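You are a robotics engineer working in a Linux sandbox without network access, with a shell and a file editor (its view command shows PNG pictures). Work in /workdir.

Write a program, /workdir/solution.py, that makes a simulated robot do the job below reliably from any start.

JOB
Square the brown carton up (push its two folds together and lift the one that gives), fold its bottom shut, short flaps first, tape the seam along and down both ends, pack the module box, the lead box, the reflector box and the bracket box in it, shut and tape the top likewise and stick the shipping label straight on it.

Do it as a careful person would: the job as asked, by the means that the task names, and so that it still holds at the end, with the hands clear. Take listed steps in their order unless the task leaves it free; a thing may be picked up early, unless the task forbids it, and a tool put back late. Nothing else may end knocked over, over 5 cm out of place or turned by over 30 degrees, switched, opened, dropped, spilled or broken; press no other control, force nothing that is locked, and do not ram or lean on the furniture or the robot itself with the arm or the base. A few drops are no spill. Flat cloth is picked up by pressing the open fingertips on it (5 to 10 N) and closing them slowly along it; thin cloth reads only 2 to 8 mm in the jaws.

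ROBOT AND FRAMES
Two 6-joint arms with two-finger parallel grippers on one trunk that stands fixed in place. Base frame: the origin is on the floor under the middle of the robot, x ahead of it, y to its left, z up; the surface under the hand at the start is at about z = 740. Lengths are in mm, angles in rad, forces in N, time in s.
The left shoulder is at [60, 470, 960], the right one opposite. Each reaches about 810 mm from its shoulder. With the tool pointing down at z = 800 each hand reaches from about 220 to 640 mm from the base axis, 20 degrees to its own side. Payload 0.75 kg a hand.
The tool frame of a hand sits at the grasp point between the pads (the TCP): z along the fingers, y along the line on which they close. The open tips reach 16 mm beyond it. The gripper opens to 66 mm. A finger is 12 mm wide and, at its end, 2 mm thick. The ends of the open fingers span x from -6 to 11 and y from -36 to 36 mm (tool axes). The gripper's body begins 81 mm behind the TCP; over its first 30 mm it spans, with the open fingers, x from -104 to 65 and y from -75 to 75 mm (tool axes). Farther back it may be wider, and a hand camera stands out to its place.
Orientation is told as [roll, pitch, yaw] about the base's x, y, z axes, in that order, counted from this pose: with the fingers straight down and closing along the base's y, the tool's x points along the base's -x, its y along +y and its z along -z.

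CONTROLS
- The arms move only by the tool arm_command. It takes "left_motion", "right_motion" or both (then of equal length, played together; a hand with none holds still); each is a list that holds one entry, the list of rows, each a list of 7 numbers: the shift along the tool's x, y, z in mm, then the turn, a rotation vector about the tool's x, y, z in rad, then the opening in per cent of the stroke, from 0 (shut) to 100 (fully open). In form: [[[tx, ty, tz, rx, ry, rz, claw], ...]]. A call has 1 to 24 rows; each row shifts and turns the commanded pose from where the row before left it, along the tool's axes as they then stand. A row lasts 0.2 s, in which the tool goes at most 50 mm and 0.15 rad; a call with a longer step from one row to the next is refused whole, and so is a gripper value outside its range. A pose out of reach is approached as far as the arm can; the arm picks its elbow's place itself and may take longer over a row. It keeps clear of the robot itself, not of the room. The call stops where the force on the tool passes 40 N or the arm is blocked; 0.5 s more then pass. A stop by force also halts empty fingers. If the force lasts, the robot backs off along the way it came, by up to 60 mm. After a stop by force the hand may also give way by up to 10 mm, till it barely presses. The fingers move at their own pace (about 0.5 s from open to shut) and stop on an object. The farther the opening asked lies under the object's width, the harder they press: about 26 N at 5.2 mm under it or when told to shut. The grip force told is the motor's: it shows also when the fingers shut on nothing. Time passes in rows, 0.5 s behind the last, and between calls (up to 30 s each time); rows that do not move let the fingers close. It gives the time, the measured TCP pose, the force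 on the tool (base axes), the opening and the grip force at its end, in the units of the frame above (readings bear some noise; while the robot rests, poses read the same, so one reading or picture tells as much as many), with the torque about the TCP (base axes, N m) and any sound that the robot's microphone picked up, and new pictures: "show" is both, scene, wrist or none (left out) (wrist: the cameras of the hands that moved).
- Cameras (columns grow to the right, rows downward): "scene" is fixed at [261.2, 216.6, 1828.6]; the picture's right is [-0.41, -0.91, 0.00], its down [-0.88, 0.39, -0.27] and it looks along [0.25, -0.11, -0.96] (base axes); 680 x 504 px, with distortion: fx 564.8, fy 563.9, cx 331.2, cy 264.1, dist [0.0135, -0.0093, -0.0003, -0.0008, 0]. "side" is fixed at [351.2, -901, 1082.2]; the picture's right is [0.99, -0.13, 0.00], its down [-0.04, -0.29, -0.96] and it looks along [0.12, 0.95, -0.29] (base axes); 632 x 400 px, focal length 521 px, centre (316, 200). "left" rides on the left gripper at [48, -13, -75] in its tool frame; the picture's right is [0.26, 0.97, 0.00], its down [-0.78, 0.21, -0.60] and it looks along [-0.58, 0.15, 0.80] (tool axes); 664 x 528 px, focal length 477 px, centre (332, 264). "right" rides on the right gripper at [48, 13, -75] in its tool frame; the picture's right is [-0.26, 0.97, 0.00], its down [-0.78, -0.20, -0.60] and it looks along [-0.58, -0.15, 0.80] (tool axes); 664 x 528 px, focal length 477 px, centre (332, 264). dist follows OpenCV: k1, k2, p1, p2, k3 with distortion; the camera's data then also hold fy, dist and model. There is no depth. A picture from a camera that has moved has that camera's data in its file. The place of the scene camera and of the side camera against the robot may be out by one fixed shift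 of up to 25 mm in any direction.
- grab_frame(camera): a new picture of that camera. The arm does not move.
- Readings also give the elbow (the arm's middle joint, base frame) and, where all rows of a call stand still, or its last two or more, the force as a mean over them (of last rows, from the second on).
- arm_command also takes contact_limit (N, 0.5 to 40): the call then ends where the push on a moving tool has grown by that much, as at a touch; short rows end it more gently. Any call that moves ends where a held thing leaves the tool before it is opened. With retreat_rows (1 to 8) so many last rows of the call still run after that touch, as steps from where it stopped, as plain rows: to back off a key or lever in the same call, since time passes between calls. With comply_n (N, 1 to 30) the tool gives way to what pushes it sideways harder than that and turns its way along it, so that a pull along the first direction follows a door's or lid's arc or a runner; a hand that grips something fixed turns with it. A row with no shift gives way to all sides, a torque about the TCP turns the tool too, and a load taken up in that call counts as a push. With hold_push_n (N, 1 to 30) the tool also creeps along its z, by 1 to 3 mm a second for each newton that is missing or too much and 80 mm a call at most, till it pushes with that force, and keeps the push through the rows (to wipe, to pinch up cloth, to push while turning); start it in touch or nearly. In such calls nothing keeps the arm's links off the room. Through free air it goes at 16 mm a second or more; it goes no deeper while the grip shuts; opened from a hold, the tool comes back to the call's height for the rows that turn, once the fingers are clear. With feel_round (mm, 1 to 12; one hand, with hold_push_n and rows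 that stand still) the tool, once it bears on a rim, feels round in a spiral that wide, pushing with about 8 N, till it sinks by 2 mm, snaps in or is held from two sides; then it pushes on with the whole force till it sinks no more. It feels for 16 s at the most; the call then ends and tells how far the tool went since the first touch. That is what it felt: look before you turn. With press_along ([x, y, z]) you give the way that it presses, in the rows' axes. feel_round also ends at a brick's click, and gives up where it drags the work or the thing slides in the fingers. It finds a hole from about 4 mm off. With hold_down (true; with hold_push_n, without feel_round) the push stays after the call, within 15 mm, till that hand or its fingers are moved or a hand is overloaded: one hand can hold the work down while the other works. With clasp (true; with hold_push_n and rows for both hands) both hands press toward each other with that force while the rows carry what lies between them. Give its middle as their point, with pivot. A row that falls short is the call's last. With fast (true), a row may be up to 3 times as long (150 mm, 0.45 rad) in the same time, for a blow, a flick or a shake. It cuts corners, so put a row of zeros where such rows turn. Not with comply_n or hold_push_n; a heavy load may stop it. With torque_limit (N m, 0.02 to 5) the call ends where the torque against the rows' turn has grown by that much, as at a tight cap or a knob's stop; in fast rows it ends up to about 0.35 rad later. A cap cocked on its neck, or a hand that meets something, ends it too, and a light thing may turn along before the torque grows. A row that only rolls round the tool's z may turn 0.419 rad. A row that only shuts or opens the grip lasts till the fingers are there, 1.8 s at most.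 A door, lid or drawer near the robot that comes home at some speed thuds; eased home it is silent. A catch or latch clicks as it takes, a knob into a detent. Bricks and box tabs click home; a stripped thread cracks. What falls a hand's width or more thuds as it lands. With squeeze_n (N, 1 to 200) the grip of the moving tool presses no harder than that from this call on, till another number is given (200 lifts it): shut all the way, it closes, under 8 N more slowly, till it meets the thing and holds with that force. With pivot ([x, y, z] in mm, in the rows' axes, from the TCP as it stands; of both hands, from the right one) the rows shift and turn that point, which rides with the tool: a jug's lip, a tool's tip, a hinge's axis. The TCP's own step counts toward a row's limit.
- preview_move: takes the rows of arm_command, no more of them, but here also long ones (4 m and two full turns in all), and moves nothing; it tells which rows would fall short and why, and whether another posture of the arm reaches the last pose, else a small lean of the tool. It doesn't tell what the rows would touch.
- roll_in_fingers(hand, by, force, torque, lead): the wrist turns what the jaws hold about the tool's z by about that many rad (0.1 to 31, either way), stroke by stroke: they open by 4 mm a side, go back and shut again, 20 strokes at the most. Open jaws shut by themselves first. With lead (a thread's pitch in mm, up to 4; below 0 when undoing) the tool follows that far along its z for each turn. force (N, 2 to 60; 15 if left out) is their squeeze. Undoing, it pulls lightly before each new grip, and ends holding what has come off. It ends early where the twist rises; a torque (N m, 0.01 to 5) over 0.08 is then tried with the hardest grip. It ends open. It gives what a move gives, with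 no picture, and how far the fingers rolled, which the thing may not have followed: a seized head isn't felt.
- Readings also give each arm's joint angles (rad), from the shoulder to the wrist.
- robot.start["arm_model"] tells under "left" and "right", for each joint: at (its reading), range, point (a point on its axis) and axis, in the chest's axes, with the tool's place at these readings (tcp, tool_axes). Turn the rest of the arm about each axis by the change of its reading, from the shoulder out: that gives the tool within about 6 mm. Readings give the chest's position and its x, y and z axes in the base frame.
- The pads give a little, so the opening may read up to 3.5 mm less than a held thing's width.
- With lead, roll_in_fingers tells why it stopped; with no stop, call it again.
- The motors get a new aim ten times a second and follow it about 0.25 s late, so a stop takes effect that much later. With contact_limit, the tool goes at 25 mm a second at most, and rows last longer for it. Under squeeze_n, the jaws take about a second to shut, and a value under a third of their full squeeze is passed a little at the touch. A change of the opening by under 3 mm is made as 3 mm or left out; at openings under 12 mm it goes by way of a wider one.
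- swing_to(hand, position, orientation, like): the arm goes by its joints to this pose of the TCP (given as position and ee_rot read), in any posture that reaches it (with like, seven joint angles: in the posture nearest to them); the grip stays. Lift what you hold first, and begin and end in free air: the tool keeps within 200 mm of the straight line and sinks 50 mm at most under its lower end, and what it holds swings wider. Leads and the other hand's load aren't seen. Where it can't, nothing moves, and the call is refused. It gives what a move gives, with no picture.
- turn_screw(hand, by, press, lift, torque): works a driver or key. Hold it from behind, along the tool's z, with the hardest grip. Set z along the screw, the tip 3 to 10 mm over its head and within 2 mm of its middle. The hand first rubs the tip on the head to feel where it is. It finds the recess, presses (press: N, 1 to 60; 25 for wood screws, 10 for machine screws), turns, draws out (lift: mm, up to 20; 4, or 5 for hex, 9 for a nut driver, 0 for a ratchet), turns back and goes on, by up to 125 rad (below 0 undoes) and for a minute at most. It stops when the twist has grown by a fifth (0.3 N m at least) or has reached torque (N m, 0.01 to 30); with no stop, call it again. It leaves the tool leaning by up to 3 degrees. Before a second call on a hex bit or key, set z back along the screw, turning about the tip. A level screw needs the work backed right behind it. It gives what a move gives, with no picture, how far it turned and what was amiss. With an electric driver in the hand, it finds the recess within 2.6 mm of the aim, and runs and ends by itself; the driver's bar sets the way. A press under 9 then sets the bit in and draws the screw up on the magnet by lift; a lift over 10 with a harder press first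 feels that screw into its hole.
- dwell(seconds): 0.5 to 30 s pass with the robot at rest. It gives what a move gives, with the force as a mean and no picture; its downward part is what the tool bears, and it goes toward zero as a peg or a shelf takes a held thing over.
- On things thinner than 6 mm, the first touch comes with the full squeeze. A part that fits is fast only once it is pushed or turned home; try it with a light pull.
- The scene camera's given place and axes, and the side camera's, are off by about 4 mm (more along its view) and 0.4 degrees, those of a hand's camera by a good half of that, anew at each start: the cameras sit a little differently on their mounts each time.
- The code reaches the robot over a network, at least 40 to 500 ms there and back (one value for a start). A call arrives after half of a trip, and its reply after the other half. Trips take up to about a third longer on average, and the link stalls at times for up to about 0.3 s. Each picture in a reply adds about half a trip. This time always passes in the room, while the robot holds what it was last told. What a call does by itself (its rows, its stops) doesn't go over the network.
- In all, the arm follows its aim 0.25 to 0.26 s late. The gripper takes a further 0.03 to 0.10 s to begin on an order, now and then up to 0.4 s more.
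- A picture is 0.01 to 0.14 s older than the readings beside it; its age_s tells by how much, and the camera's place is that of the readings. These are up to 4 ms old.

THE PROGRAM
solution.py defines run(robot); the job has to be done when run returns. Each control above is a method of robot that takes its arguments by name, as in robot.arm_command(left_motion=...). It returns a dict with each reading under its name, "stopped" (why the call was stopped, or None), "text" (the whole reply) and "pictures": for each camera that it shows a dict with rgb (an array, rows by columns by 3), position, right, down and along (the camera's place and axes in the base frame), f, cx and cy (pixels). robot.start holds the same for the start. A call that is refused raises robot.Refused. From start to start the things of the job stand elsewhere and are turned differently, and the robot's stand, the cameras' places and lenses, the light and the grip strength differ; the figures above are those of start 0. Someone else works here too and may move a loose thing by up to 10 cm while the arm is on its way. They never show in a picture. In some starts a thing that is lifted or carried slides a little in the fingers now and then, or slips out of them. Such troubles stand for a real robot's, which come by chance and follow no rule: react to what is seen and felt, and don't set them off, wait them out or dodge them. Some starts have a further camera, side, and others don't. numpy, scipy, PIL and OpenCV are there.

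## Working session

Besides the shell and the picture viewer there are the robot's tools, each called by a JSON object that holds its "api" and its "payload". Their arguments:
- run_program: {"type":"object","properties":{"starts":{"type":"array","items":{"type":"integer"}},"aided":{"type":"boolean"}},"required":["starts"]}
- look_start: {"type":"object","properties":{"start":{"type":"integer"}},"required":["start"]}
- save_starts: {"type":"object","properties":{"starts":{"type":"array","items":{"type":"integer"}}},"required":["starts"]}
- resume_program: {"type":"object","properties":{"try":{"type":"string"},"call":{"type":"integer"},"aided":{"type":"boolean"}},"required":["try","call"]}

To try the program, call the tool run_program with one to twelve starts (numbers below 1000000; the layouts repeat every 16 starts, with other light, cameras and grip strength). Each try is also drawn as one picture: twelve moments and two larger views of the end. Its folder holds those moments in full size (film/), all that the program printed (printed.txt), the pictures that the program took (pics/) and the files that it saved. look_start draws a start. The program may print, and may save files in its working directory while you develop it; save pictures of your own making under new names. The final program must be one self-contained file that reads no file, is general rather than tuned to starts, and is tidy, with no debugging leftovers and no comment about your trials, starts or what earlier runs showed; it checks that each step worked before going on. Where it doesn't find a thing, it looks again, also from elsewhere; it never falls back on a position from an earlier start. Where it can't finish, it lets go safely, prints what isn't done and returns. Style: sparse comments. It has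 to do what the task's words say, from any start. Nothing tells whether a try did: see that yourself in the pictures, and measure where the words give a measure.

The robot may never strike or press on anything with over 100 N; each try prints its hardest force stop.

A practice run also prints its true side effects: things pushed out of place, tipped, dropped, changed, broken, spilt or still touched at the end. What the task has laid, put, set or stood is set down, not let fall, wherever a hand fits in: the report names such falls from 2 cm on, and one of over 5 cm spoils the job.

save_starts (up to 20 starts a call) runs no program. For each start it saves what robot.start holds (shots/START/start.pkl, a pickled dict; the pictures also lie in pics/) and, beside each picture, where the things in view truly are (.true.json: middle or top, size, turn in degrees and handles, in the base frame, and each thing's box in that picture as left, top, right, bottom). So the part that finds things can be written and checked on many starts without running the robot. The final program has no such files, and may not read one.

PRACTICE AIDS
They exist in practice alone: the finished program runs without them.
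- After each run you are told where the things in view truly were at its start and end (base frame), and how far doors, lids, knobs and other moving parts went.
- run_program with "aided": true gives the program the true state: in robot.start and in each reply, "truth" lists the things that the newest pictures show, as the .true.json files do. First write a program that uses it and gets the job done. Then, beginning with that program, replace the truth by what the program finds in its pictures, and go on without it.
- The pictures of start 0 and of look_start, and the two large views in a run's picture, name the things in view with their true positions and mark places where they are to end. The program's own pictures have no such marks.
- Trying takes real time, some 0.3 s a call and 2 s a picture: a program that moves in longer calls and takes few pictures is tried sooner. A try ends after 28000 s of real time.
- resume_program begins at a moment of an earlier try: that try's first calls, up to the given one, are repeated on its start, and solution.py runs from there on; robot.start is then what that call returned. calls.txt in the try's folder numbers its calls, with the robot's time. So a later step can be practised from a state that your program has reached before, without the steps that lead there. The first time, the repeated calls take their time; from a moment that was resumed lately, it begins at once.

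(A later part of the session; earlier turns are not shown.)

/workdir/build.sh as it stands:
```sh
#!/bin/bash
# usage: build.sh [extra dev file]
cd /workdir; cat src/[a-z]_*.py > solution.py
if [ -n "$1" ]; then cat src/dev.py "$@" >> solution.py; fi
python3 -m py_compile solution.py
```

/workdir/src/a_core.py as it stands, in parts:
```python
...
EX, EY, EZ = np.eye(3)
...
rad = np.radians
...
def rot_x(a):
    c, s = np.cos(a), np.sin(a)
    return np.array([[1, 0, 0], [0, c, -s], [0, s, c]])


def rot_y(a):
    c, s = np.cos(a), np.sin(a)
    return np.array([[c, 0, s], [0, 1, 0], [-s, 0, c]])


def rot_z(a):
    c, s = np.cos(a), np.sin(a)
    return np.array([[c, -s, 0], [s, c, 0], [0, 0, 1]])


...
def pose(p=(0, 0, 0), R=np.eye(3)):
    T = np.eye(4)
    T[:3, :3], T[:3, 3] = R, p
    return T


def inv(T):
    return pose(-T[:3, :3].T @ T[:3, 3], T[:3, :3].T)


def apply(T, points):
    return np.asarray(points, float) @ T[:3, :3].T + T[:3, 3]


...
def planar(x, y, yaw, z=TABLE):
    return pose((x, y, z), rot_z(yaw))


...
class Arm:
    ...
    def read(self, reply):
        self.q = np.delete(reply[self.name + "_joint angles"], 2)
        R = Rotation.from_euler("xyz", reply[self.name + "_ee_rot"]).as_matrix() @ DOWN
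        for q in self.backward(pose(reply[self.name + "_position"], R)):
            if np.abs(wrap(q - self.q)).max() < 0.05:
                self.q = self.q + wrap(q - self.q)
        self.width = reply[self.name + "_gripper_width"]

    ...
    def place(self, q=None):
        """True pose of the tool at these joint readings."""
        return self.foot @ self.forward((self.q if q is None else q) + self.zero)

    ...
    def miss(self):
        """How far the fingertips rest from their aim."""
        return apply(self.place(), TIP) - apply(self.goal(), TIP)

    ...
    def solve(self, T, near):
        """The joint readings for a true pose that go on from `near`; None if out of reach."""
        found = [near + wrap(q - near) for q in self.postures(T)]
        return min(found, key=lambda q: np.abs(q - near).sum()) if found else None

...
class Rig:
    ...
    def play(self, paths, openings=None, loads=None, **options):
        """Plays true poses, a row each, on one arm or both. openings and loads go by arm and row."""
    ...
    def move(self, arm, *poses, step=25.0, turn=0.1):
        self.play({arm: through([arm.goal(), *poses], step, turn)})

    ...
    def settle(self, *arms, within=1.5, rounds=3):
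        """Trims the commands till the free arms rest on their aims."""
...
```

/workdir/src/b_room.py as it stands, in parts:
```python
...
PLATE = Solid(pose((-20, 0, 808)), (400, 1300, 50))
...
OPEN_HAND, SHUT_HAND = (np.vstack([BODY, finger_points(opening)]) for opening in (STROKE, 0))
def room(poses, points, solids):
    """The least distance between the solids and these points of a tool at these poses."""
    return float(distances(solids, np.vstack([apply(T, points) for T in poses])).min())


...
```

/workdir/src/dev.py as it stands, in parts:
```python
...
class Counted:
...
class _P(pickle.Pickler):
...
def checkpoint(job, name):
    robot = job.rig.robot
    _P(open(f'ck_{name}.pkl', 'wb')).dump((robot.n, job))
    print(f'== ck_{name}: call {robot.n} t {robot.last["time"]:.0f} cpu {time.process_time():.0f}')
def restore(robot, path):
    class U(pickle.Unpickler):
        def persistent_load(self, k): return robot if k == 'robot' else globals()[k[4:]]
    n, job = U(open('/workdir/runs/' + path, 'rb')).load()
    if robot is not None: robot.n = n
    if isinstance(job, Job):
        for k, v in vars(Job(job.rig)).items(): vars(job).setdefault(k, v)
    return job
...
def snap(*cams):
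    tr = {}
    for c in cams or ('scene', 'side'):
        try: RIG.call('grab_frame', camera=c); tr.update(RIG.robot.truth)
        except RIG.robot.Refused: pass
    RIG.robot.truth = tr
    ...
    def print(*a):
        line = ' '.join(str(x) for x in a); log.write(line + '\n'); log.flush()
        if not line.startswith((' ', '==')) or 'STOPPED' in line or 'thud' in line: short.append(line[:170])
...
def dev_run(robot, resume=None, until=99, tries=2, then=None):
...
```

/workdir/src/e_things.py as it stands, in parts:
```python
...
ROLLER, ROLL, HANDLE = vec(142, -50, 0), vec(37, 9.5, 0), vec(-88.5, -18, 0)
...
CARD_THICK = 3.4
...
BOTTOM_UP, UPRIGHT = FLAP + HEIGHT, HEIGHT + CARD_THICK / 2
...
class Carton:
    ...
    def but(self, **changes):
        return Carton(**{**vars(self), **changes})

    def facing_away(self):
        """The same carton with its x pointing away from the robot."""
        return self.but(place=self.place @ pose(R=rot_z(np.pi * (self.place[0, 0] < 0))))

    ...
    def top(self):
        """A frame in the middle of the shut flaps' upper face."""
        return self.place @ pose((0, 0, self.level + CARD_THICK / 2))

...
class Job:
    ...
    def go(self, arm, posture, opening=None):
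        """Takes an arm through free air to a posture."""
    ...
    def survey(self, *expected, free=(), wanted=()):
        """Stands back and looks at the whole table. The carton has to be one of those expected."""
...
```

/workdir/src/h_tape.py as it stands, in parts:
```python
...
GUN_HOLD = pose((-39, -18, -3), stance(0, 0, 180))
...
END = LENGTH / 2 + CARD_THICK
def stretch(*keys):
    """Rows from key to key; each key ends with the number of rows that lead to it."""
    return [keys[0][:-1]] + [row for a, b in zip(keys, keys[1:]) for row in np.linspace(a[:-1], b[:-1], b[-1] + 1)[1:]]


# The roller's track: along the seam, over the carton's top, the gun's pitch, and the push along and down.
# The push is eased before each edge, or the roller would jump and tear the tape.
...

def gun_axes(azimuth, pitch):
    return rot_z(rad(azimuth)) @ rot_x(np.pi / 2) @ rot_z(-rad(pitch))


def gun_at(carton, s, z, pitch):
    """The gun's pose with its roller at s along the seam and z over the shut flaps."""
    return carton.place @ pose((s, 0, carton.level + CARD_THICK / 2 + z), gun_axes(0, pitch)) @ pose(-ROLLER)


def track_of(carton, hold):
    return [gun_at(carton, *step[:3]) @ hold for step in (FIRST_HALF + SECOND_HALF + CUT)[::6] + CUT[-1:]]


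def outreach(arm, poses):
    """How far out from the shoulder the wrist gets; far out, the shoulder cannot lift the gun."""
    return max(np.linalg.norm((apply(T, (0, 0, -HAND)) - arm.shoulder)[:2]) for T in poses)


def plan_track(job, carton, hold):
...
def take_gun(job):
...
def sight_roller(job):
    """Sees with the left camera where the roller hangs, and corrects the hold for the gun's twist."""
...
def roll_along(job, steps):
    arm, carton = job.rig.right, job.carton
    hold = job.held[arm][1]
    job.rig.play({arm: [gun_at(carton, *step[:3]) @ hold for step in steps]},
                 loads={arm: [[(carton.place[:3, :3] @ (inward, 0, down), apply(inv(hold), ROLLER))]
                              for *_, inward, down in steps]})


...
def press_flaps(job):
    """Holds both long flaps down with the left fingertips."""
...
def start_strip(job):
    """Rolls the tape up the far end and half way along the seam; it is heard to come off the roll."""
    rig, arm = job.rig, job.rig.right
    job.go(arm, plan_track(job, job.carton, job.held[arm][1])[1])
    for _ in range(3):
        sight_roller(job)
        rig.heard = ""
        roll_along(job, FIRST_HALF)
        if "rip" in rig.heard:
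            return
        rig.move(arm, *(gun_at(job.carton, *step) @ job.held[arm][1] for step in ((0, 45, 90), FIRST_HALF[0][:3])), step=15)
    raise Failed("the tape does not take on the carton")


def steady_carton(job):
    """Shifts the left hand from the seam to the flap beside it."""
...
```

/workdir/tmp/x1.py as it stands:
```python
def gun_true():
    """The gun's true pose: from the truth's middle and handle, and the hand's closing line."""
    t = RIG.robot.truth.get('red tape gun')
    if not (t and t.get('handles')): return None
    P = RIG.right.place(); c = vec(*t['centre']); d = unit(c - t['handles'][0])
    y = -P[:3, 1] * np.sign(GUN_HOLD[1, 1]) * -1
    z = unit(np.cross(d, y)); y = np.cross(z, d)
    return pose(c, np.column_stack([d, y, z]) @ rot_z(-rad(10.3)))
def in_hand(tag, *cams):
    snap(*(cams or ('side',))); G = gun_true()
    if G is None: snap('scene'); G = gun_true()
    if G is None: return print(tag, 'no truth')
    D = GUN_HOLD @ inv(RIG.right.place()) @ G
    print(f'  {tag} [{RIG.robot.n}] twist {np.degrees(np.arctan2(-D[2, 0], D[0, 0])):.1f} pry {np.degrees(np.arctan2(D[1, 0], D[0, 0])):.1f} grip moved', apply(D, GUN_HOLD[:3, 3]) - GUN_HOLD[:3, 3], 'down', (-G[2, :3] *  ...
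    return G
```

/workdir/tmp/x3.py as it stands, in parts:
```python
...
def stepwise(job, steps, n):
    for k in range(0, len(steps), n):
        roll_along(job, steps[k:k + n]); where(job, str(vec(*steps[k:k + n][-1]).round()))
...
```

{"api": "resume_program", "payload": {"try": "084_start2", "call": 280, "aided": true}}

```text
start 2: the program ran to its end; ended at 783 s after 14 calls; force stops 0; side effects: wp carton back bottom is still touched; picture: runs/086_start2/film.png
truly, at the start (base frame, mm): brown carton middle [434.0, 128.0, 742.0], turned -108.0 degrees; module box middle [379.0, 539.0, 758.0], turned 88.0 degrees; brown carton inside top [391.0, 142.0, 818.0], turned -108.0 degrees; lead box middle [351.0, 355.0, 755.0], turned -70.0 degrees; reflector box middle [652.0, 462.0, 751.0], turned 18.0 degrees; bracket box middle [300.0, -324.0, 756.0], turned 22.0 degrees; shipping label middle [594.0, 327.0, 815.0], turned -119.0 degrees; brown carton back bottom flap middle [304.0, 12.0, 751.0], turned to 0.0 degrees (shut 90.0, open 0.0); brown carton right bottom flap middle [297.0, -23.0, 744.0], turned to -0.0 degrees (shut 90.0, open 0.0); brown carton back wall middle [388.0, -15.0, 751.0], turned to 178.0 degrees (shut 90.0, open 0.0); brown carton front bottom flap middle [349.0, 155.0, 742.0], turned to 0.0 degrees (shut 90.0, open 0.0); brown carton left bottom flap middle [364.0, 187.0, 748.0], turned to 0.0 degrees (shut 90.0, open 0.0); brown carton back top flap middle [473.0, -42.0, 751.0], turned to 0.0 degrees (shut 90.0, open 0.0); brown carton left wall middle [445.0, 162.0, 748.0], turned to 2.0 degrees (shut 90.0, open 0.0); brown carton front top flap middle [519.0, 101.0, 742.0], turned to 0.0 degrees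 (shut 90.0, open 0.0); brown carton left top flap middle [525.0, 136.0, 748.0], turned to 0.0 degrees (shut 90.0, open 0.0)
truly, at the end (base frame, mm): brown carton middle [342.0, -69.0, 866.0], turned -31.0 degrees; module box middle [379.0, 539.0, 758.0], turned 88.0 degrees; brown carton inside top [381.0, -3.0, 911.0], turned -31.0 degrees; lead box middle [351.0, 355.0, 755.0], turned -70.0 degrees; reflector box middle [652.0, 462.0, 751.0], turned 18.0 degrees; bracket box middle [300.0, -324.0, 756.0], turned 22.0 degrees; shipping label middle [594.0, 327.0, 815.0], turned -119.0 degrees; brown carton back bottom flap middle [409.0, 35.0, 940.0], turned to 53.3 degrees (shut 90.0, open 0.0); brown carton back wall middle [425.0, 61.0, 866.0], turned to 91.9 degrees (shut 90.0, open 0.0); brown carton left bottom flap middle [319.0, 33.0, 914.0], turned to 88.5 degrees (shut 90.0, open 0.0); brown carton right bottom flap middle [447.0, -41.0, 914.0], turned to 88.5 degrees (shut 90.0, open 0.0); brown carton front bottom flap middle [358.0, -43.0, 940.0], turned to 53.1 degrees (shut 90.0, open 0.0); brown carton left wall middle [287.0, 53.0, 866.0], turned to 88.1 degrees (shut 90.0, open 0.0); brown carton back top flap middle [424.0, 60.0, 778.0], turned to 2.2 degrees (shut 90.0, open 0.0); brown carton left top flap middle [287.0, 53.0, 782.0], turned to -0.3 degrees (shut 90.0, open 0.0); red tape gun middle [385.0, -277.0, 789.0], turned 142.0 degrees
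truly, parts that move: brown carton back bottom flap turns from 90 (shut) to 0 (open) degrees: 0 at the start, 0 to 90.3 on the way, 53.3 at the end; brown carton right bottom flap turns from 90 (shut) to 0 (open) degrees: -0 at the start, -0 to 90.1 on the way, 88.5 at the end; brown carton back wall turns from 90 (shut) to 0 (open) degrees: 178 at the start, 91.6 to 178 on the way, 91.9 at the end; brown carton front bottom flap turns from 90 (shut) to 0 (open) degrees: 0 at the start, 0 to 90.3 on the way, 53.1 at the end; brown carton left bottom flap turns from 90 (shut) to 0 (open) degrees: 0 at the start, 0 to 90 on the way, 88.5 at the end; brown carton back top flap turns from 90 (shut) to 0 (open) degrees: 0 at the start, -0.5 to 2.3 on the way, 2.2 at the end; brown carton left wall turns from 90 (shut) to 0 (open) degrees: 2 at the start, 2 to 88.4 on the way, 88.1 at the end; brown carton front top flap turns from 90 (shut) to 0 (open) degrees: 0 at the start, 0 to 0 on the way, 0 at the end
  old [282] pry -150.0 true roller [   1. -220. -180.] by readings [-81.  -7. -35.] w 0.0 F [0.9, 2.4, 3.3] heard: rip, rip, rip
  [-163.  -35.   24.    0.    0.    0.] [284] pry -155.5 true roller [   1. -220. -180.] by readings [-153.   -8.  -31.] w 0.0 F [0.6, -9.9, 1.2] 
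  [-125.  -14.   20.    0.    0.    0.] [287] pry -159.8 true roller [   1. -219. -180.] by readings [-115.   -7.  -14.] w 0.0 F [-1.3, 10.1, -4.1] 
  [-125.  -14.   20.  -20.   -4.    0.] [289] pry 179.9 true roller [   1. -218. -180.] by readings [-81.  -8.  47.] w 0.0 F [-1.1, 9.3, -4.4] 
  [-125.  -45.   29.  -20.   -4.    0.] [291] pry -171.2 true roller [   1. -219. -180.] by readings [-72.  -8.  12.] w 0.0 F [-0.7, 11.5, -3.5] 
  [-173.  -40.   29.    0.    0.    0.] [293] pry -150.4 true roller [   1. -221. -180.] by readings [-164.   -7.  -38.] w 0.0 F [2.0, -10.2, 1.9]
```

View /workdir/runs/086_start2/film.png

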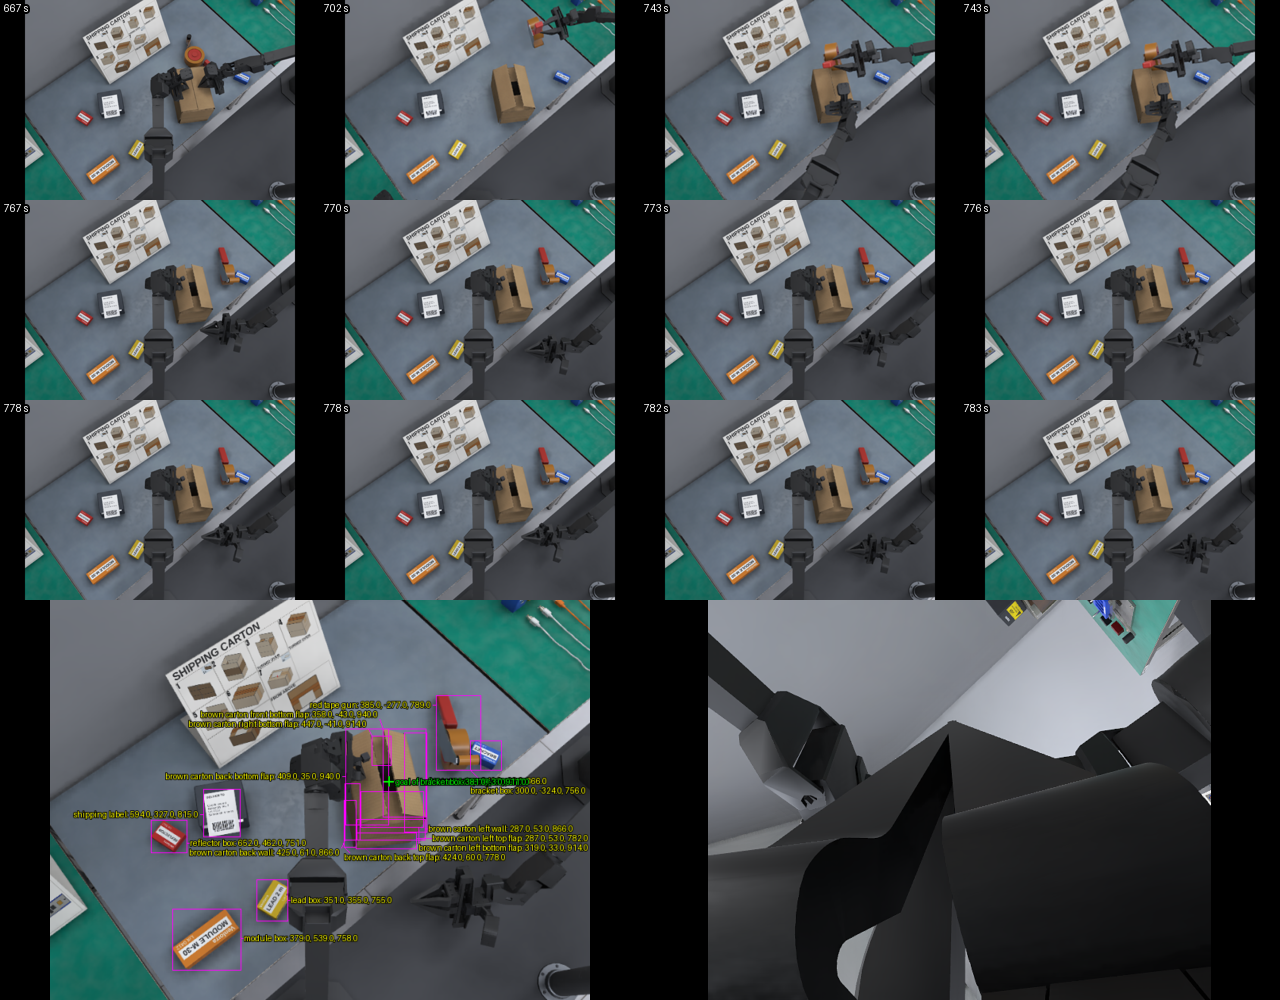

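```bash
cd /workdir; diff <(head -282 runs/084_start2/calls.txt) <(head -282 runs/086_start2/calls.txt) | head -20; sed -n '221,226p;278,284p' runs/086_start2/calls.txt; ls runs/086_start2 runs/086_start2/film
```

```text
264,272c264,272
< 264 733.6 s arm_command
< 265 733.8 s grab_frame
< 266 735.4 s arm_command
< 267 735.6 s grab_frame
< 268 739.2 s arm_command
< 269 742.7 s arm_command
< 270 744.0 s arm_command
< 271 745.1 s arm_command
< 272 746.6 s arm_command
---
> 264 733.5 s arm_command
> 265 733.7 s grab_frame
> 266 735.3 s arm_command
> 267 735.5 s grab_frame
> 268 739.1 s arm_command
> 269 742.6 s arm_command
> 270 743.9 s arm_command
> 271 745.0 s arm_command
> 272 746.5 s arm_command
221 636.5 s dwell
222 667.2 s dwell
223 670.5 s arm_command
224 672.0 s swing_to
225 673.4 s swing_to
226 674.8 s swing_to
278 754.8 s arm_command
279 755.9 s arm_command
280 760.8 s arm_command
281 766.3 s arm_command
282 766.5 s grab_frame
283 769.5 s arm_command
284 769.7 s grab_frame
runs/086_start2:
calls.txt
film
film.png
pics
printed.txt
solution.py

runs/086_start2/film:
00_667s.png
01_702s.png
02_743s.png
03_743s.png
04_767s.png
05_770s.png
06_773s.png
07_776s.png
08_778s.png
09_778s.png
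10_782s.png
11_783s.png
```

```bash
cd /workdir; cat >> tmp/x3.py <<'EOF'
def probe(job):
    rig = job.rig; left, arm = rig.arms
    job.survey(job.carton.but(long=50.0), free=('long',)); job.carton = job.carton.facing_away()
    take_gun(job); hold = job.held[arm][1]
    F = planar(545, -215, rad(-10))
    def G(s, z, tilt=0, p=80): return F @ pose((s, 0, z), rot_x(rad(tilt)) @ gun_axes(0, p)) @ pose(-ROLLER)
    job.go(arm, arm.solve(G(0, 60) @ hold, arm.aim)); checkpoint(job, '06_table')
    for tilt, force in ((0, 1), (0, 2), (0, 3.5), (0, 6), (4, 6), (-4, 6), (7, 6), (-7, 6), (11, 6)):
        rig.move(arm, G(15, 30, tilt) @ hold); rig.settle(arm)
        snap('scene'); T = gun_true()
        if T is not None:
            D = inv(arm.place() @ inv(hold)) @ T; d = T[:3, 0]; r = apply(T, ROLLER)
            tw = np.arctan2(-D[2, 0], D[0, 0]); hold = inv(pose(apply(D, ROLLER), rot_y(tw)) @ pose(-ROLLER)) @ hold
        z0 = 12 + 27 * abs(np.sin(rad(tilt)))
        steps = stretch((15, 30, 0, 0), (10, z0 + 3, 0, 4), (0, z0, force, 4), (-48, z0, force, 8))
        rig.heard = ''
        rig.play({arm: [G(s, z, tilt) @ hold for s, z, f in steps]}, loads={arm: [[(f * EZ, apply(inv(hold), ROLLER))] for s, z, f in steps]})
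        snap('scene'); T = gun_true()
        print('tilt', tilt, 'ff', force, 'twist fix', round(np.degrees(tw), 1), 'true tilt', round(np.degrees(np.arcsin((inv(F) @ T)[1, 0])), 1), 'roller', apply(inv(F) @ T, ROLLER).round(1), 'miss', arm.miss().round(1), 'heard', rig.heard)
        rig.heard = ''; rig.move(arm, G(-48, 125, tilt) @ hold, step=15); print('     lift', rig.heard)
    snap('scene')
EOF
cat > tmp/r.py <<'EOF'
def run(robot): dev_run(robot,'078_start2/ck_06_fold_long_flaps.pkl',until=6,tries=1,then=probe)
EOF
./build.sh tmp/x1.py tmp/x3.py tmp/r.py
```

```text
(no output)
```

{"api": "resume_program", "payload": {"try": "078_start2", "call": 223, "aided": true}}

```text
start 2: the program ran to its end; ended at 795 s after 82 calls; force stops 0; side effects: wp gun is still touched; picture: runs/087_start2/film.png
truly, at the start (base frame, mm): brown carton middle [434.0, 128.0, 742.0], turned -108.0 degrees; module box middle [379.0, 539.0, 758.0], turned 88.0 degrees; brown carton inside top [391.0, 142.0, 818.0], turned -108.0 degrees; lead box middle [351.0, 355.0, 755.0], turned -70.0 degrees; reflector box middle [652.0, 462.0, 751.0], turned 18.0 degrees; bracket box middle [300.0, -324.0, 756.0], turned 22.0 degrees; shipping label middle [594.0, 327.0, 815.0], turned -119.0 degrees; brown carton back bottom flap middle [304.0, 12.0, 751.0], turned to 0.0 degrees (shut 90.0, open 0.0); brown carton right bottom flap middle [297.0, -23.0, 744.0], turned to -0.0 degrees (shut 90.0, open 0.0); brown carton back wall middle [388.0, -15.0, 751.0], turned to 178.0 degrees (shut 90.0, open 0.0); brown carton front bottom flap middle [349.0, 155.0, 742.0], turned to 0.0 degrees (shut 90.0, open 0.0); brown carton left bottom flap middle [364.0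, 187.0, 748.0], turned to 0.0 degrees (shut 90.0, open 0.0); brown carton back top flap middle [473.0, -42.0, 751.0], turned to 0.0 degrees (shut 90.0, open 0.0); brown carton left wall middle [445.0, 162.0, 748.0], turned to 2.0 degrees (shut 90.0, open 0.0); brown carton front top flap middle [519.0, 101.0, 742.0], turned to 0.0 degrees (shut 90.0, open 0.0); brown carton left top flap middle [525.0, 136.0, 748.0], turned to 0.0 degrees (shut 90.0, open 0.0)
truly, at the end (base frame, mm): brown carton middle [338.0, -79.0, 866.0], turned -30.0 degrees; module box middle [379.0, 539.0, 758.0], turned 88.0 degrees; brown carton inside top [377.0, -13.0, 911.0], turned -30.0 degrees; lead box middle [351.0, 355.0, 755.0], turned -70.0 degrees; reflector box middle [652.0, 462.0, 751.0], turned 18.0 degrees; bracket box middle [300.0, -324.0, 756.0], turned 22.0 degrees; shipping label middle [594.0, 327.0, 815.0], turned -119.0 degrees; red tape gun middle [516.0, -238.0, 1007.0], turned 37.0 degrees; brown carton right bottom flap middle [444.0, -50.0, 914.0], turned to 88.5 degrees (shut 90.0, open 0.0); brown carton front bottom flap middle [354.0, -53.0, 940.0], turned to 53.2 degrees (shut 90.0, open 0.0); brown carton back bottom flap middle [405.0, 25.0, 940.0], turned to 53.2 degrees (shut 90.0, open 0.0); brown carton left bottom flap middle [315.0, 22.0, 914.0], turned to 88.5 degrees (shut 90.0, open 0.0); brown carton back wall middle [420.0, 51.0, 866.0], turned to 91.9 degrees (shut 90.0, open 0.0); brown carton left wall middle [283.0, 43.0, 866.0], turned to 88.1 degrees (shut 90.0, open 0.0); brown carton back top flap middle [420.0, 51.0, 778.0], turned to 0.2 degrees (shut 90.0, open 0.0); brown carton left top flap middle [283.0, 43.0, 782.0], turned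 to -0.3 degrees (shut 90.0, open 0.0)
truly, parts that move: brown carton back bottom flap turns from 90 (shut) to 0 (open) degrees: 0 at the start, 0 to 53.2 on the way, 53.2 at the end; brown carton right bottom flap turns from 90 (shut) to 0 (open) degrees: -0 at the start, -0 to 88.5 on the way, 88.5 at the end; brown carton back wall turns from 90 (shut) to 0 (open) degrees: 178 at the start, 91.9 to 178 on the way, 91.9 at the end; brown carton front bottom flap turns from 90 (shut) to 0 (open) degrees: 0 at the start, 0 to 53.2 on the way, 53.2 at the end; brown carton left bottom flap turns from 90 (shut) to 0 (open) degrees: 0 at the start, 0 to 88.5 on the way, 88.5 at the end; brown carton back top flap turns from 90 (shut) to 0 (open) degrees: 0 at the start, 0 to 0.2 on the way, 0.2 at the end; brown carton left wall turns from 90 (shut) to 0 (open) degrees: 2 at the start, 2 to 88.1 on the way, 88.1 at the end; brown carton front top flap turns from 90 (shut) to 0 (open) degrees: 0 at the start, 0 to 0 on the way, 0 at the end
  survey [230] [385. -16.] az -31 177 th 90 short 88 long 70 | true [([338.0, -79.0, 866.0], -30.0, 90)]
  glance [235] | true [379. -14. 866.] az -30 axis [   0    0 -100] th 88 bb=53 fb=53 lb=88 rb=88
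== ck_06_table: call 243 t 702 cpu 1
tilt 0 ff 1 twist fix 0.5 true tilt 0.6 roller [-46.2   3.2  11.2] miss [ 1.5  0.9 -1. ] heard 
     lift 
tilt 0 ff 2 twist fix 0.3 true tilt -0.1 roller [-45.9   1.2  11.1] miss [0.5 1.7 0.3] heard 
     lift 
tilt 0 ff 3.5 twist fix -0.8 true tilt 1.2 roller [-45.9   4.6  12.1] miss [ 0.1  0.4 -0.9] heard 
     lift 
tilt 0 ff 6 twist fix 0.6 true tilt -0.0 roller [-47.2   0.4  12. ] miss [ 0.2  0.5 -1.3] heard 
     lift 
tilt 4 ff 6 twist fix 0.2 true tilt 4.0 roller [-44.    0.3  12.2] miss [-0.8 -0.4 -1.4] heard 
     lift 
tilt -4 ff 6 twist fix 0.1 true tilt -4.5 roller [-42.5  -2.   12.4] miss [ 3.7 -1.5 -1.1] heard 
     lift 
tilt 7 ff 6 twist fix 1.8 true tilt 7.0 roller [-48.7   0.6  13.4] miss [ 0.   0.9 -2.6] heard 
     lift 
tilt -7 ff 6 twist fix 1.7 true tilt -6.6 roller [-47.3   1.   13.3] miss [ 0.3 -0.9 -1.9] heard 
     lift 
tilt 11 ff 6 twist fix 0.7 true tilt 10.2 roller [-47.3  -0.9  13.7] miss [ 0.1  0.8 -2.6] heard 
     lift
```

```bash
cd /workdir; cat >> tmp/x3.py <<'EOF'
def probe(job):
    rig = job.rig; left, arm = rig.arms
    job.survey(job.carton.but(long=50.0), free=('long',)); job.carton = job.carton.facing_away()
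    take_gun(job); press_flaps(job); hold = job.held[arm][1]
    job.go(arm, plan_track(job, job.carton, hold)[1])
    F = job.carton.top() @ pose((85, 0, 0))
    def G(s, z, tilt=0, p=80): return F @ pose((s, 0, z), rot_x(rad(tilt)) @ gun_axes(0, p)) @ pose(-ROLLER)
    for tilt, force in ((0, 0), (0, 1), (0, 2), (0, 3), (0, 4.5), (0, 6), (4, 6), (-4, 6), (7, 6), (-7, 6), (11, 6)):
        rig.move(arm, G(15, 30, tilt) @ hold); rig.settle(arm)
        snap('scene'); T = gun_true()
        if T is not None:
            D = inv(arm.place() @ inv(hold)) @ T; d = T[:3, 0]; r = apply(T, ROLLER)
            tw = np.arctan2(-D[2, 0], D[0, 0]); hold = inv(pose(apply(D, ROLLER), rot_y(tw)) @ pose(-ROLLER)) @ hold
        z0 = 12 + 17 * abs(np.sin(rad(tilt)))
        steps = stretch((15, 30, 0, 0), (10, z0 + 3, 0, 4), (0, z0, force, 4), (-48, z0, force, 8))
        rig.heard = ''
        rig.play({arm: [G(s, z, tilt) @ hold for s, z, f in steps]}, loads={arm: [[(f * EZ, apply(inv(hold), ROLLER))] for s, z, f in steps]})
        snap('scene'); T = gun_true(); h = rig.heard
        line = f"tilt {tilt} ff {force} fix {np.degrees(tw):.1f} true tilt {np.degrees(np.arcsin((inv(F) @ T)[1, 0])):.1f} roller {apply(inv(F) @ T, ROLLER).round(1)} miss {arm.miss().round(1)} {h}"
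        rig.heard = ''; rig.move(arm, G(-48, 125, tilt) @ hold, step=15); print(line, '| lift', rig.heard)
    snap('scene')
_c = Counted.__getattr__
def quietly(self, name):
    f = getattr(self._r, name)
    def g(**k):
        r = f(**k); self.n += 1
        if 'time' in r: self.last = r
        if r.get('pictures'): self.truth = {t['name'].replace('brown carton ', ''): t for t in r.get('truth', [])}
        return r
    return g
Counted.__getattr__ = quietly
EOF
./build.sh tmp/x1.py tmp/x3.py tmp/r.py
```

```text
(no output)
```

{"api": "resume_program", "payload": {"try": "078_start2", "call": 223, "aided": true}}

```text
start 2: the program ran to its end; ended at 838 s after 105 calls; force stops 0; side effects: wp carton back bottom is still touched; wp carton front bottom is still touched; wp gun is still touched; picture: runs/088_start2/film.png
truly, at the start (base frame, mm): brown carton middle [434.0, 128.0, 742.0], turned -108.0 degrees; module box middle [379.0, 539.0, 758.0], turned 88.0 degrees; brown carton inside top [391.0, 142.0, 818.0], turned -108.0 degrees; lead box middle [351.0, 355.0, 755.0], turned -70.0 degrees; reflector box middle [652.0, 462.0, 751.0], turned 18.0 degrees; bracket box middle [300.0, -324.0, 756.0], turned 22.0 degrees; shipping label middle [594.0, 327.0, 815.0], turned -119.0 degrees; brown carton back bottom flap middle [304.0, 12.0, 751.0], turned to 0.0 degrees (shut 90.0, open 0.0); brown carton right bottom flap middle [297.0, -23.0, 744.0], turned to -0.0 degrees (shut 90.0, open 0.0); brown carton back wall middle [388.0, -15.0, 751.0], turned to 178.0 degrees (shut 90.0, open 0.0); brown carton front bottom flap middle [349.0, 155.0, 742.0], turned to 0.0 degrees (shut 90.0, open 0.0); brown carton left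 bottom flap middle [364.0, 187.0, 748.0], turned to 0.0 degrees (shut 90.0, open 0.0); brown carton back top flap middle [473.0, -42.0, 751.0], turned to 0.0 degrees (shut 90.0, open 0.0); brown carton left wall middle [445.0, 162.0, 748.0], turned to 2.0 degrees (shut 90.0, open 0.0); brown carton front top flap middle [519.0, 101.0, 742.0], turned to 0.0 degrees (shut 90.0, open 0.0); brown carton left top flap middle [525.0, 136.0, 748.0], turned to 0.0 degrees (shut 90.0, open 0.0)
truly, at the end (base frame, mm): brown carton middle [339.0, -79.0, 866.0], turned -30.0 degrees; module box middle [379.0, 539.0, 758.0], turned 88.0 degrees; brown carton inside top [378.0, -13.0, 911.0], turned -30.0 degrees; lead box middle [351.0, 355.0, 755.0], turned -70.0 degrees; reflector box middle [652.0, 462.0, 751.0], turned 18.0 degrees; bracket box middle [300.0, -324.0, 756.0], turned 22.0 degrees; shipping label middle [594.0, 327.0, 815.0], turned -119.0 degrees; brown carton left bottom flap middle [316.0, 22.0, 913.0], turned to 90.1 degrees (shut 90.0, open 0.0); red tape gun middle [425.0, -70.0, 1179.0], turned 15.0 degrees; brown carton left wall middle [283.0, 43.0, 866.0], turned to 87.9 degrees (shut 90.0, open 0.0); brown carton front bottom flap middle [358.0, -46.0, 917.0], turned to 90.3 degrees (shut 90.0, open 0.0); brown carton back bottom flap middle [402.0, 18.0, 917.0], turned to 90.3 degrees (shut 90.0, open 0.0); brown carton back wall middle [421.0, 51.0, 866.0], turned to 92.1 degrees (shut 90.0, open 0.0); brown carton right bottom flap middle [444.0, -50.0, 913.0], turned to 90.1 degrees (shut 90.0, open 0.0); brown carton left top flap middle [283.0, 43.0, 781.0], turned to -0.2 degrees (shut 90.0, open 0.0); brown carton back top flap middle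 [421.0, 51.0, 778.0], turned to 0.3 degrees (shut 90.0, open 0.0)
truly, parts that move: brown carton back bottom flap turns from 90 (shut) to 0 (open) degrees: 0 at the start, 0 to 90.3 on the way, 90.3 at the end; brown carton right bottom flap turns from 90 (shut) to 0 (open) degrees: -0 at the start, -0 to 90.1 on the way, 90.1 at the end; brown carton back wall turns from 90 (shut) to 0 (open) degrees: 178 at the start, 91.9 to 178 on the way, 92.1 at the end; brown carton front bottom flap turns from 90 (shut) to 0 (open) degrees: 0 at the start, 0 to 90.3 on the way, 90.3 at the end; brown carton left bottom flap turns from 90 (shut) to 0 (open) degrees: 0 at the start, 0 to 90.1 on the way, 90.1 at the end; brown carton back top flap turns from 90 (shut) to 0 (open) degrees: 0 at the start, -0.3 to 0.3 on the way, 0.3 at the end; brown carton left wall turns from 90 (shut) to 0 (open) degrees: 2 at the start, 2 to 88.1 on the way, 87.9 at the end; brown carton front top flap turns from 90 (shut) to 0 (open) degrees: 0 at the start, 0 to 0 on the way, 0 at the end
  survey [230] [385. -16.] az -31 177 th 90 short 88 long 70 | true [([338.0, -79.0, 866.0], -30.0, 90)]
  glance [235] | true [379. -14. 866.] az -30 axis [   0    0 -100] th 88 bb=53 fb=53 lb=88 rb=88
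  glance [247] | true [379. -14. 866.] az -30 axis [   0    0 -100] th 88 bb=53 fb=53 lb=88 rb=88
tilt 0 ff 0 fix 0.6 true tilt -0.2 roller [-47.7  -1.4  11.5] miss [-0.3 -0.6  0.1]  | lift 
tilt 0 ff 1 fix -0.7 true tilt 1.1 roller [-45.6   5.5  11.6] miss [ 1.4  0.9 -0.1]  | lift 
tilt 0 ff 2 fix 0.9 true tilt -0.2 roller [-46.5   0.2  11.5] miss [ 0.3  1.3 -1.2]  | lift 
tilt 0 ff 3 fix -0.4 true tilt -0.3 roller [-46.   -0.3  11.4] miss [ 0.7  0.5 -0.5]  | lift 
tilt 0 ff 4.5 fix 0.2 true tilt 0.1 roller [-45.1  -0.5  11.2] miss [-0.2 -0.4 -1.6] heard: rip, rip | lift heard: snap
tilt 0 ff 6 fix 0.2 true tilt -0.3 roller [-45.5  -1.   11.4] miss [ 0.5 -1.1 -1.8] heard: rip, rip | lift heard: snap
tilt 4 ff 6 fix -0.6 true tilt 3.9 roller [-47.6   1.6  12. ] miss [ 0.8  0.7 -1.5] heard: rip, rip | lift heard: snap
tilt -4 ff 6 fix 0.4 true tilt -4.5 roller [-44.4  -1.3  11.8] miss [ 1.6 -0.2 -2.3] heard: rip, rip | lift heard: snap
tilt 7 ff 6 fix 0.1 true tilt 6.3 roller [-46.1  -3.9  12.6] miss [ 0.1 -2.7 -0.2] heard: rip, rip | lift heard: snap
tilt -7 ff 6 fix 0.0 true tilt -8.2 roller [-43.   -3.8  12.9] miss [ 2.  -0.8 -1.6] heard: rip, rip | lift heard: snap
tilt 11 ff 6 fix -0.7 true tilt 11.0 roller [-44.6   1.6  14.3] miss [ 2.7 -1.  -2.4] heard: rip, rip | lift heard: snap
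```

```bash
cd /workdir
python3 - <<'EOF'
s=open('src/h_tape.py').read()
a=s.index("# The roller's track"); b=s.index('def gun_axes')
s=s[:a]+'''# The roller's track: along the seam, over the carton's top, the gun's pitch, the hand's lead, and the push along and down.
# On an end wall the gun pries the fingers apart, so the hand turns on by the lead to press the roller.
FIRST_HALF = stretch((END + 36, 30, 100, 0, 0, 0, 0), (END + 30, -48, 128, 0, 0, 0, 7), (END + 14, -48, 130, 0, 0, 0, 3),
                     (END + 12, -48, 130, 5, 3.5, 0, 3), (END + 12, -48, 130, 22, 5.5, 0, 5), (END + 12, -14, 130, 22, 5.5, 0, 6))
OVER_THE_EDGE = stretch((END + 12, -14, 130, 22, 5.5, 0, 0), (END + 12, -14, 130, 4, 3, 0, 5), (END + 15, -12, 128, 0, 0, 0, 3),
                        (END + 12, 22, 105, 0, 0, 0, 7), (END - 6, 24, 96, 0, 0, 0, 4), (END - 10, 11, 94, 0, 0, 10, 4),
                        (0, 11, 88, 0, 0, 10, 17))
SECOND_HALF = stretch((-5, 11, 86, 0, 0, 10, 0), (-60, 11, 66, 0, 0, 10, 9), (-END + 4, 11, 56, -4, 0, 9, 8),
                      (-END + 2, 14, 56, 0, 0, 0, 3), (-END - 24, 12, 30, 0, 0, 0, 7), (-END - 22, -14, 20, 0, 0, 0, 5),
                      (-END - 14, -14, 20, 0, 0, 0, 2), (-END - 12, -14, 20, -5, -3.5, 0, 3), (-END - 12, -14, 20, -22, -5.5, 0, 5),
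                      (-END - 12, -46, 29, -22, -5.5, 0, 6))
CUT = stretch((-END - 12, -46, 29, -22, -5.5, 0, 0), (-END - 12, -46, 29, -4, -3, 0, 5), (-END - 22, -46, 34, 0, 0, 0, 3),
              (-END - 45, -48, 62, 0, 0, 0, 6), (-END - 105, -55, 85, 0, 0, 0, 9))


'''+s[b:]
s=s.replace('''def gun_at(carton, s, z, pitch):
    """The gun's pose with its roller at s along the seam and z over the shut flaps."""
    return carton.place @ pose((s, 0, carton.level + CARD_THICK / 2 + z), gun_axes(0, pitch)) @ pose(-ROLLER)
''','''def gun_at(carton, s, z, pitch, lead=0.0):
    """The gun's pose with its roller at s along the seam and z over the shut flaps, turned on about the grip by the lead."""
    grip = GUN_HOLD[:3, 3]
    return carton.top() @ pose((s, 0, z), gun_axes(0, pitch)) @ pose(grip - ROLLER, rot_z(-rad(lead))) @ pose(-grip)
''')
s=s.replace("[gun_at(carton, *step[:3]) @ hold for step in (FIRST_HALF + SECOND_HALF + CUT)[::6] + CUT[-1:]]","[gun_at(carton, *step[:4]) @ hold for step in (FIRST_HALF + OVER_THE_EDGE + SECOND_HALF + CUT)[::5] + CUT[-1:]]")
s=s.replace("job.rig.play({arm: [gun_at(carton, *step[:3]) @ hold for step in steps]},","job.rig.play({arm: [gun_at(carton, *step[:4]) @ hold for step in steps]},")
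s=s.replace("roll_along(job, FIRST_HALF)\n","roll_along(job, FIRST_HALF + OVER_THE_EDGE)\n")
open('src/h_tape.py','w').write(s)
s=open('tmp/x3.py').read()
s=s[:s.index('def probe')]+'''
def probe(job):
    rig = job.rig; left, right = rig.arms
    job.survey(job.carton.but(long=50.0), free=('long',)); job.carton = job.carton.facing_away()
    take_gun(job); press_flaps(job)
    job.go(right, plan_track(job, job.carton, job.held[right][1])[1]); sight_roller(job)
    roll_along(job, FIRST_HALF[:13]); stepwise(job, FIRST_HALF[13:], 6); stepwise(job, OVER_THE_EDGE, 24)
    steady_carton(job); roll_along(job, SECOND_HALF[:10]); stepwise(job, SECOND_HALF[10:18], 8); roll_along(job, SECOND_HALF[18:37])
    stepwise(job, SECOND_HALF[37:], 6); stepwise(job, CUT, 12); snap('side')
'''
open('tmp/x3.py','w').write(s)
EOF
./build.sh tmp/x1.py tmp/x3.py tmp/r.py; python3 - <<'EOF'
exec(open('/workdir/tmp/lib.py').read())
job=restore(None,'078_start2/ck_06_fold_long_flaps.pkl'); a=job.rig.right
for c in (job.carton.facing_away(), job.carton.but(place=planar(400,-10,rad(-36))), job.carton.but(place=planar(400,-10,rad(-36)),level=UPRIGHT)):
    P=track_of(c,GUN_HOLD); print(outreach(a,P[:8]),outreach(a,P[8:]), room(P,OPEN_HAND,[PLATE]))
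    try: print(plan_track(job,c,GUN_HOLD))
    except Failed as e: print(e)
EOF
```

```text
482.482200866 441.560706268066 77.44561767578125
(0.126547730255127, array([ 0.4,  0.4,  1.5, -1.1, -0.7,  1.3]))
464.0823934970825 469.4490252251704 77.44561767578125
(0.0, array([ 0.4,  0.3,  1.6, -1. , -0.6,  1.1]))
464.0823934970825 469.4490252251704 3.1456298828125
the right hand finds no way to get there
```

```bash
cd /workdir; ls; wc -l src/*.py; cat tmp/r.py; cat build.sh
```

```text
__pycache__
build.sh
old
pics
rs.sh
runs
shots
solution.py
src
start0
tmp
   371 src/a_core.py
   271 src/b_room.py
   199 src/c_vision.py
   177 src/d_calib.py
   112 src/dev.py
   336 src/e_things.py
   298 src/f_square.py
   248 src/g_flaps.py
   271 src/h_tape.py
   178 src/i_pack.py
   144 src/j_label.py
    63 src/k_run.py
  2668 total
def run(robot): dev_run(robot,'078_start2/ck_06_fold_long_flaps.pkl',until=6,tries=1,then=probe)
#!/bin/bash
# usage: build.sh [extra dev file]
cd /workdir; cat src/[a-z]_*.py > solution.py
if [ -n "$1" ]; then cat src/dev.py "$@" >> solution.py; fi
python3 -m py_compile solution.py
```

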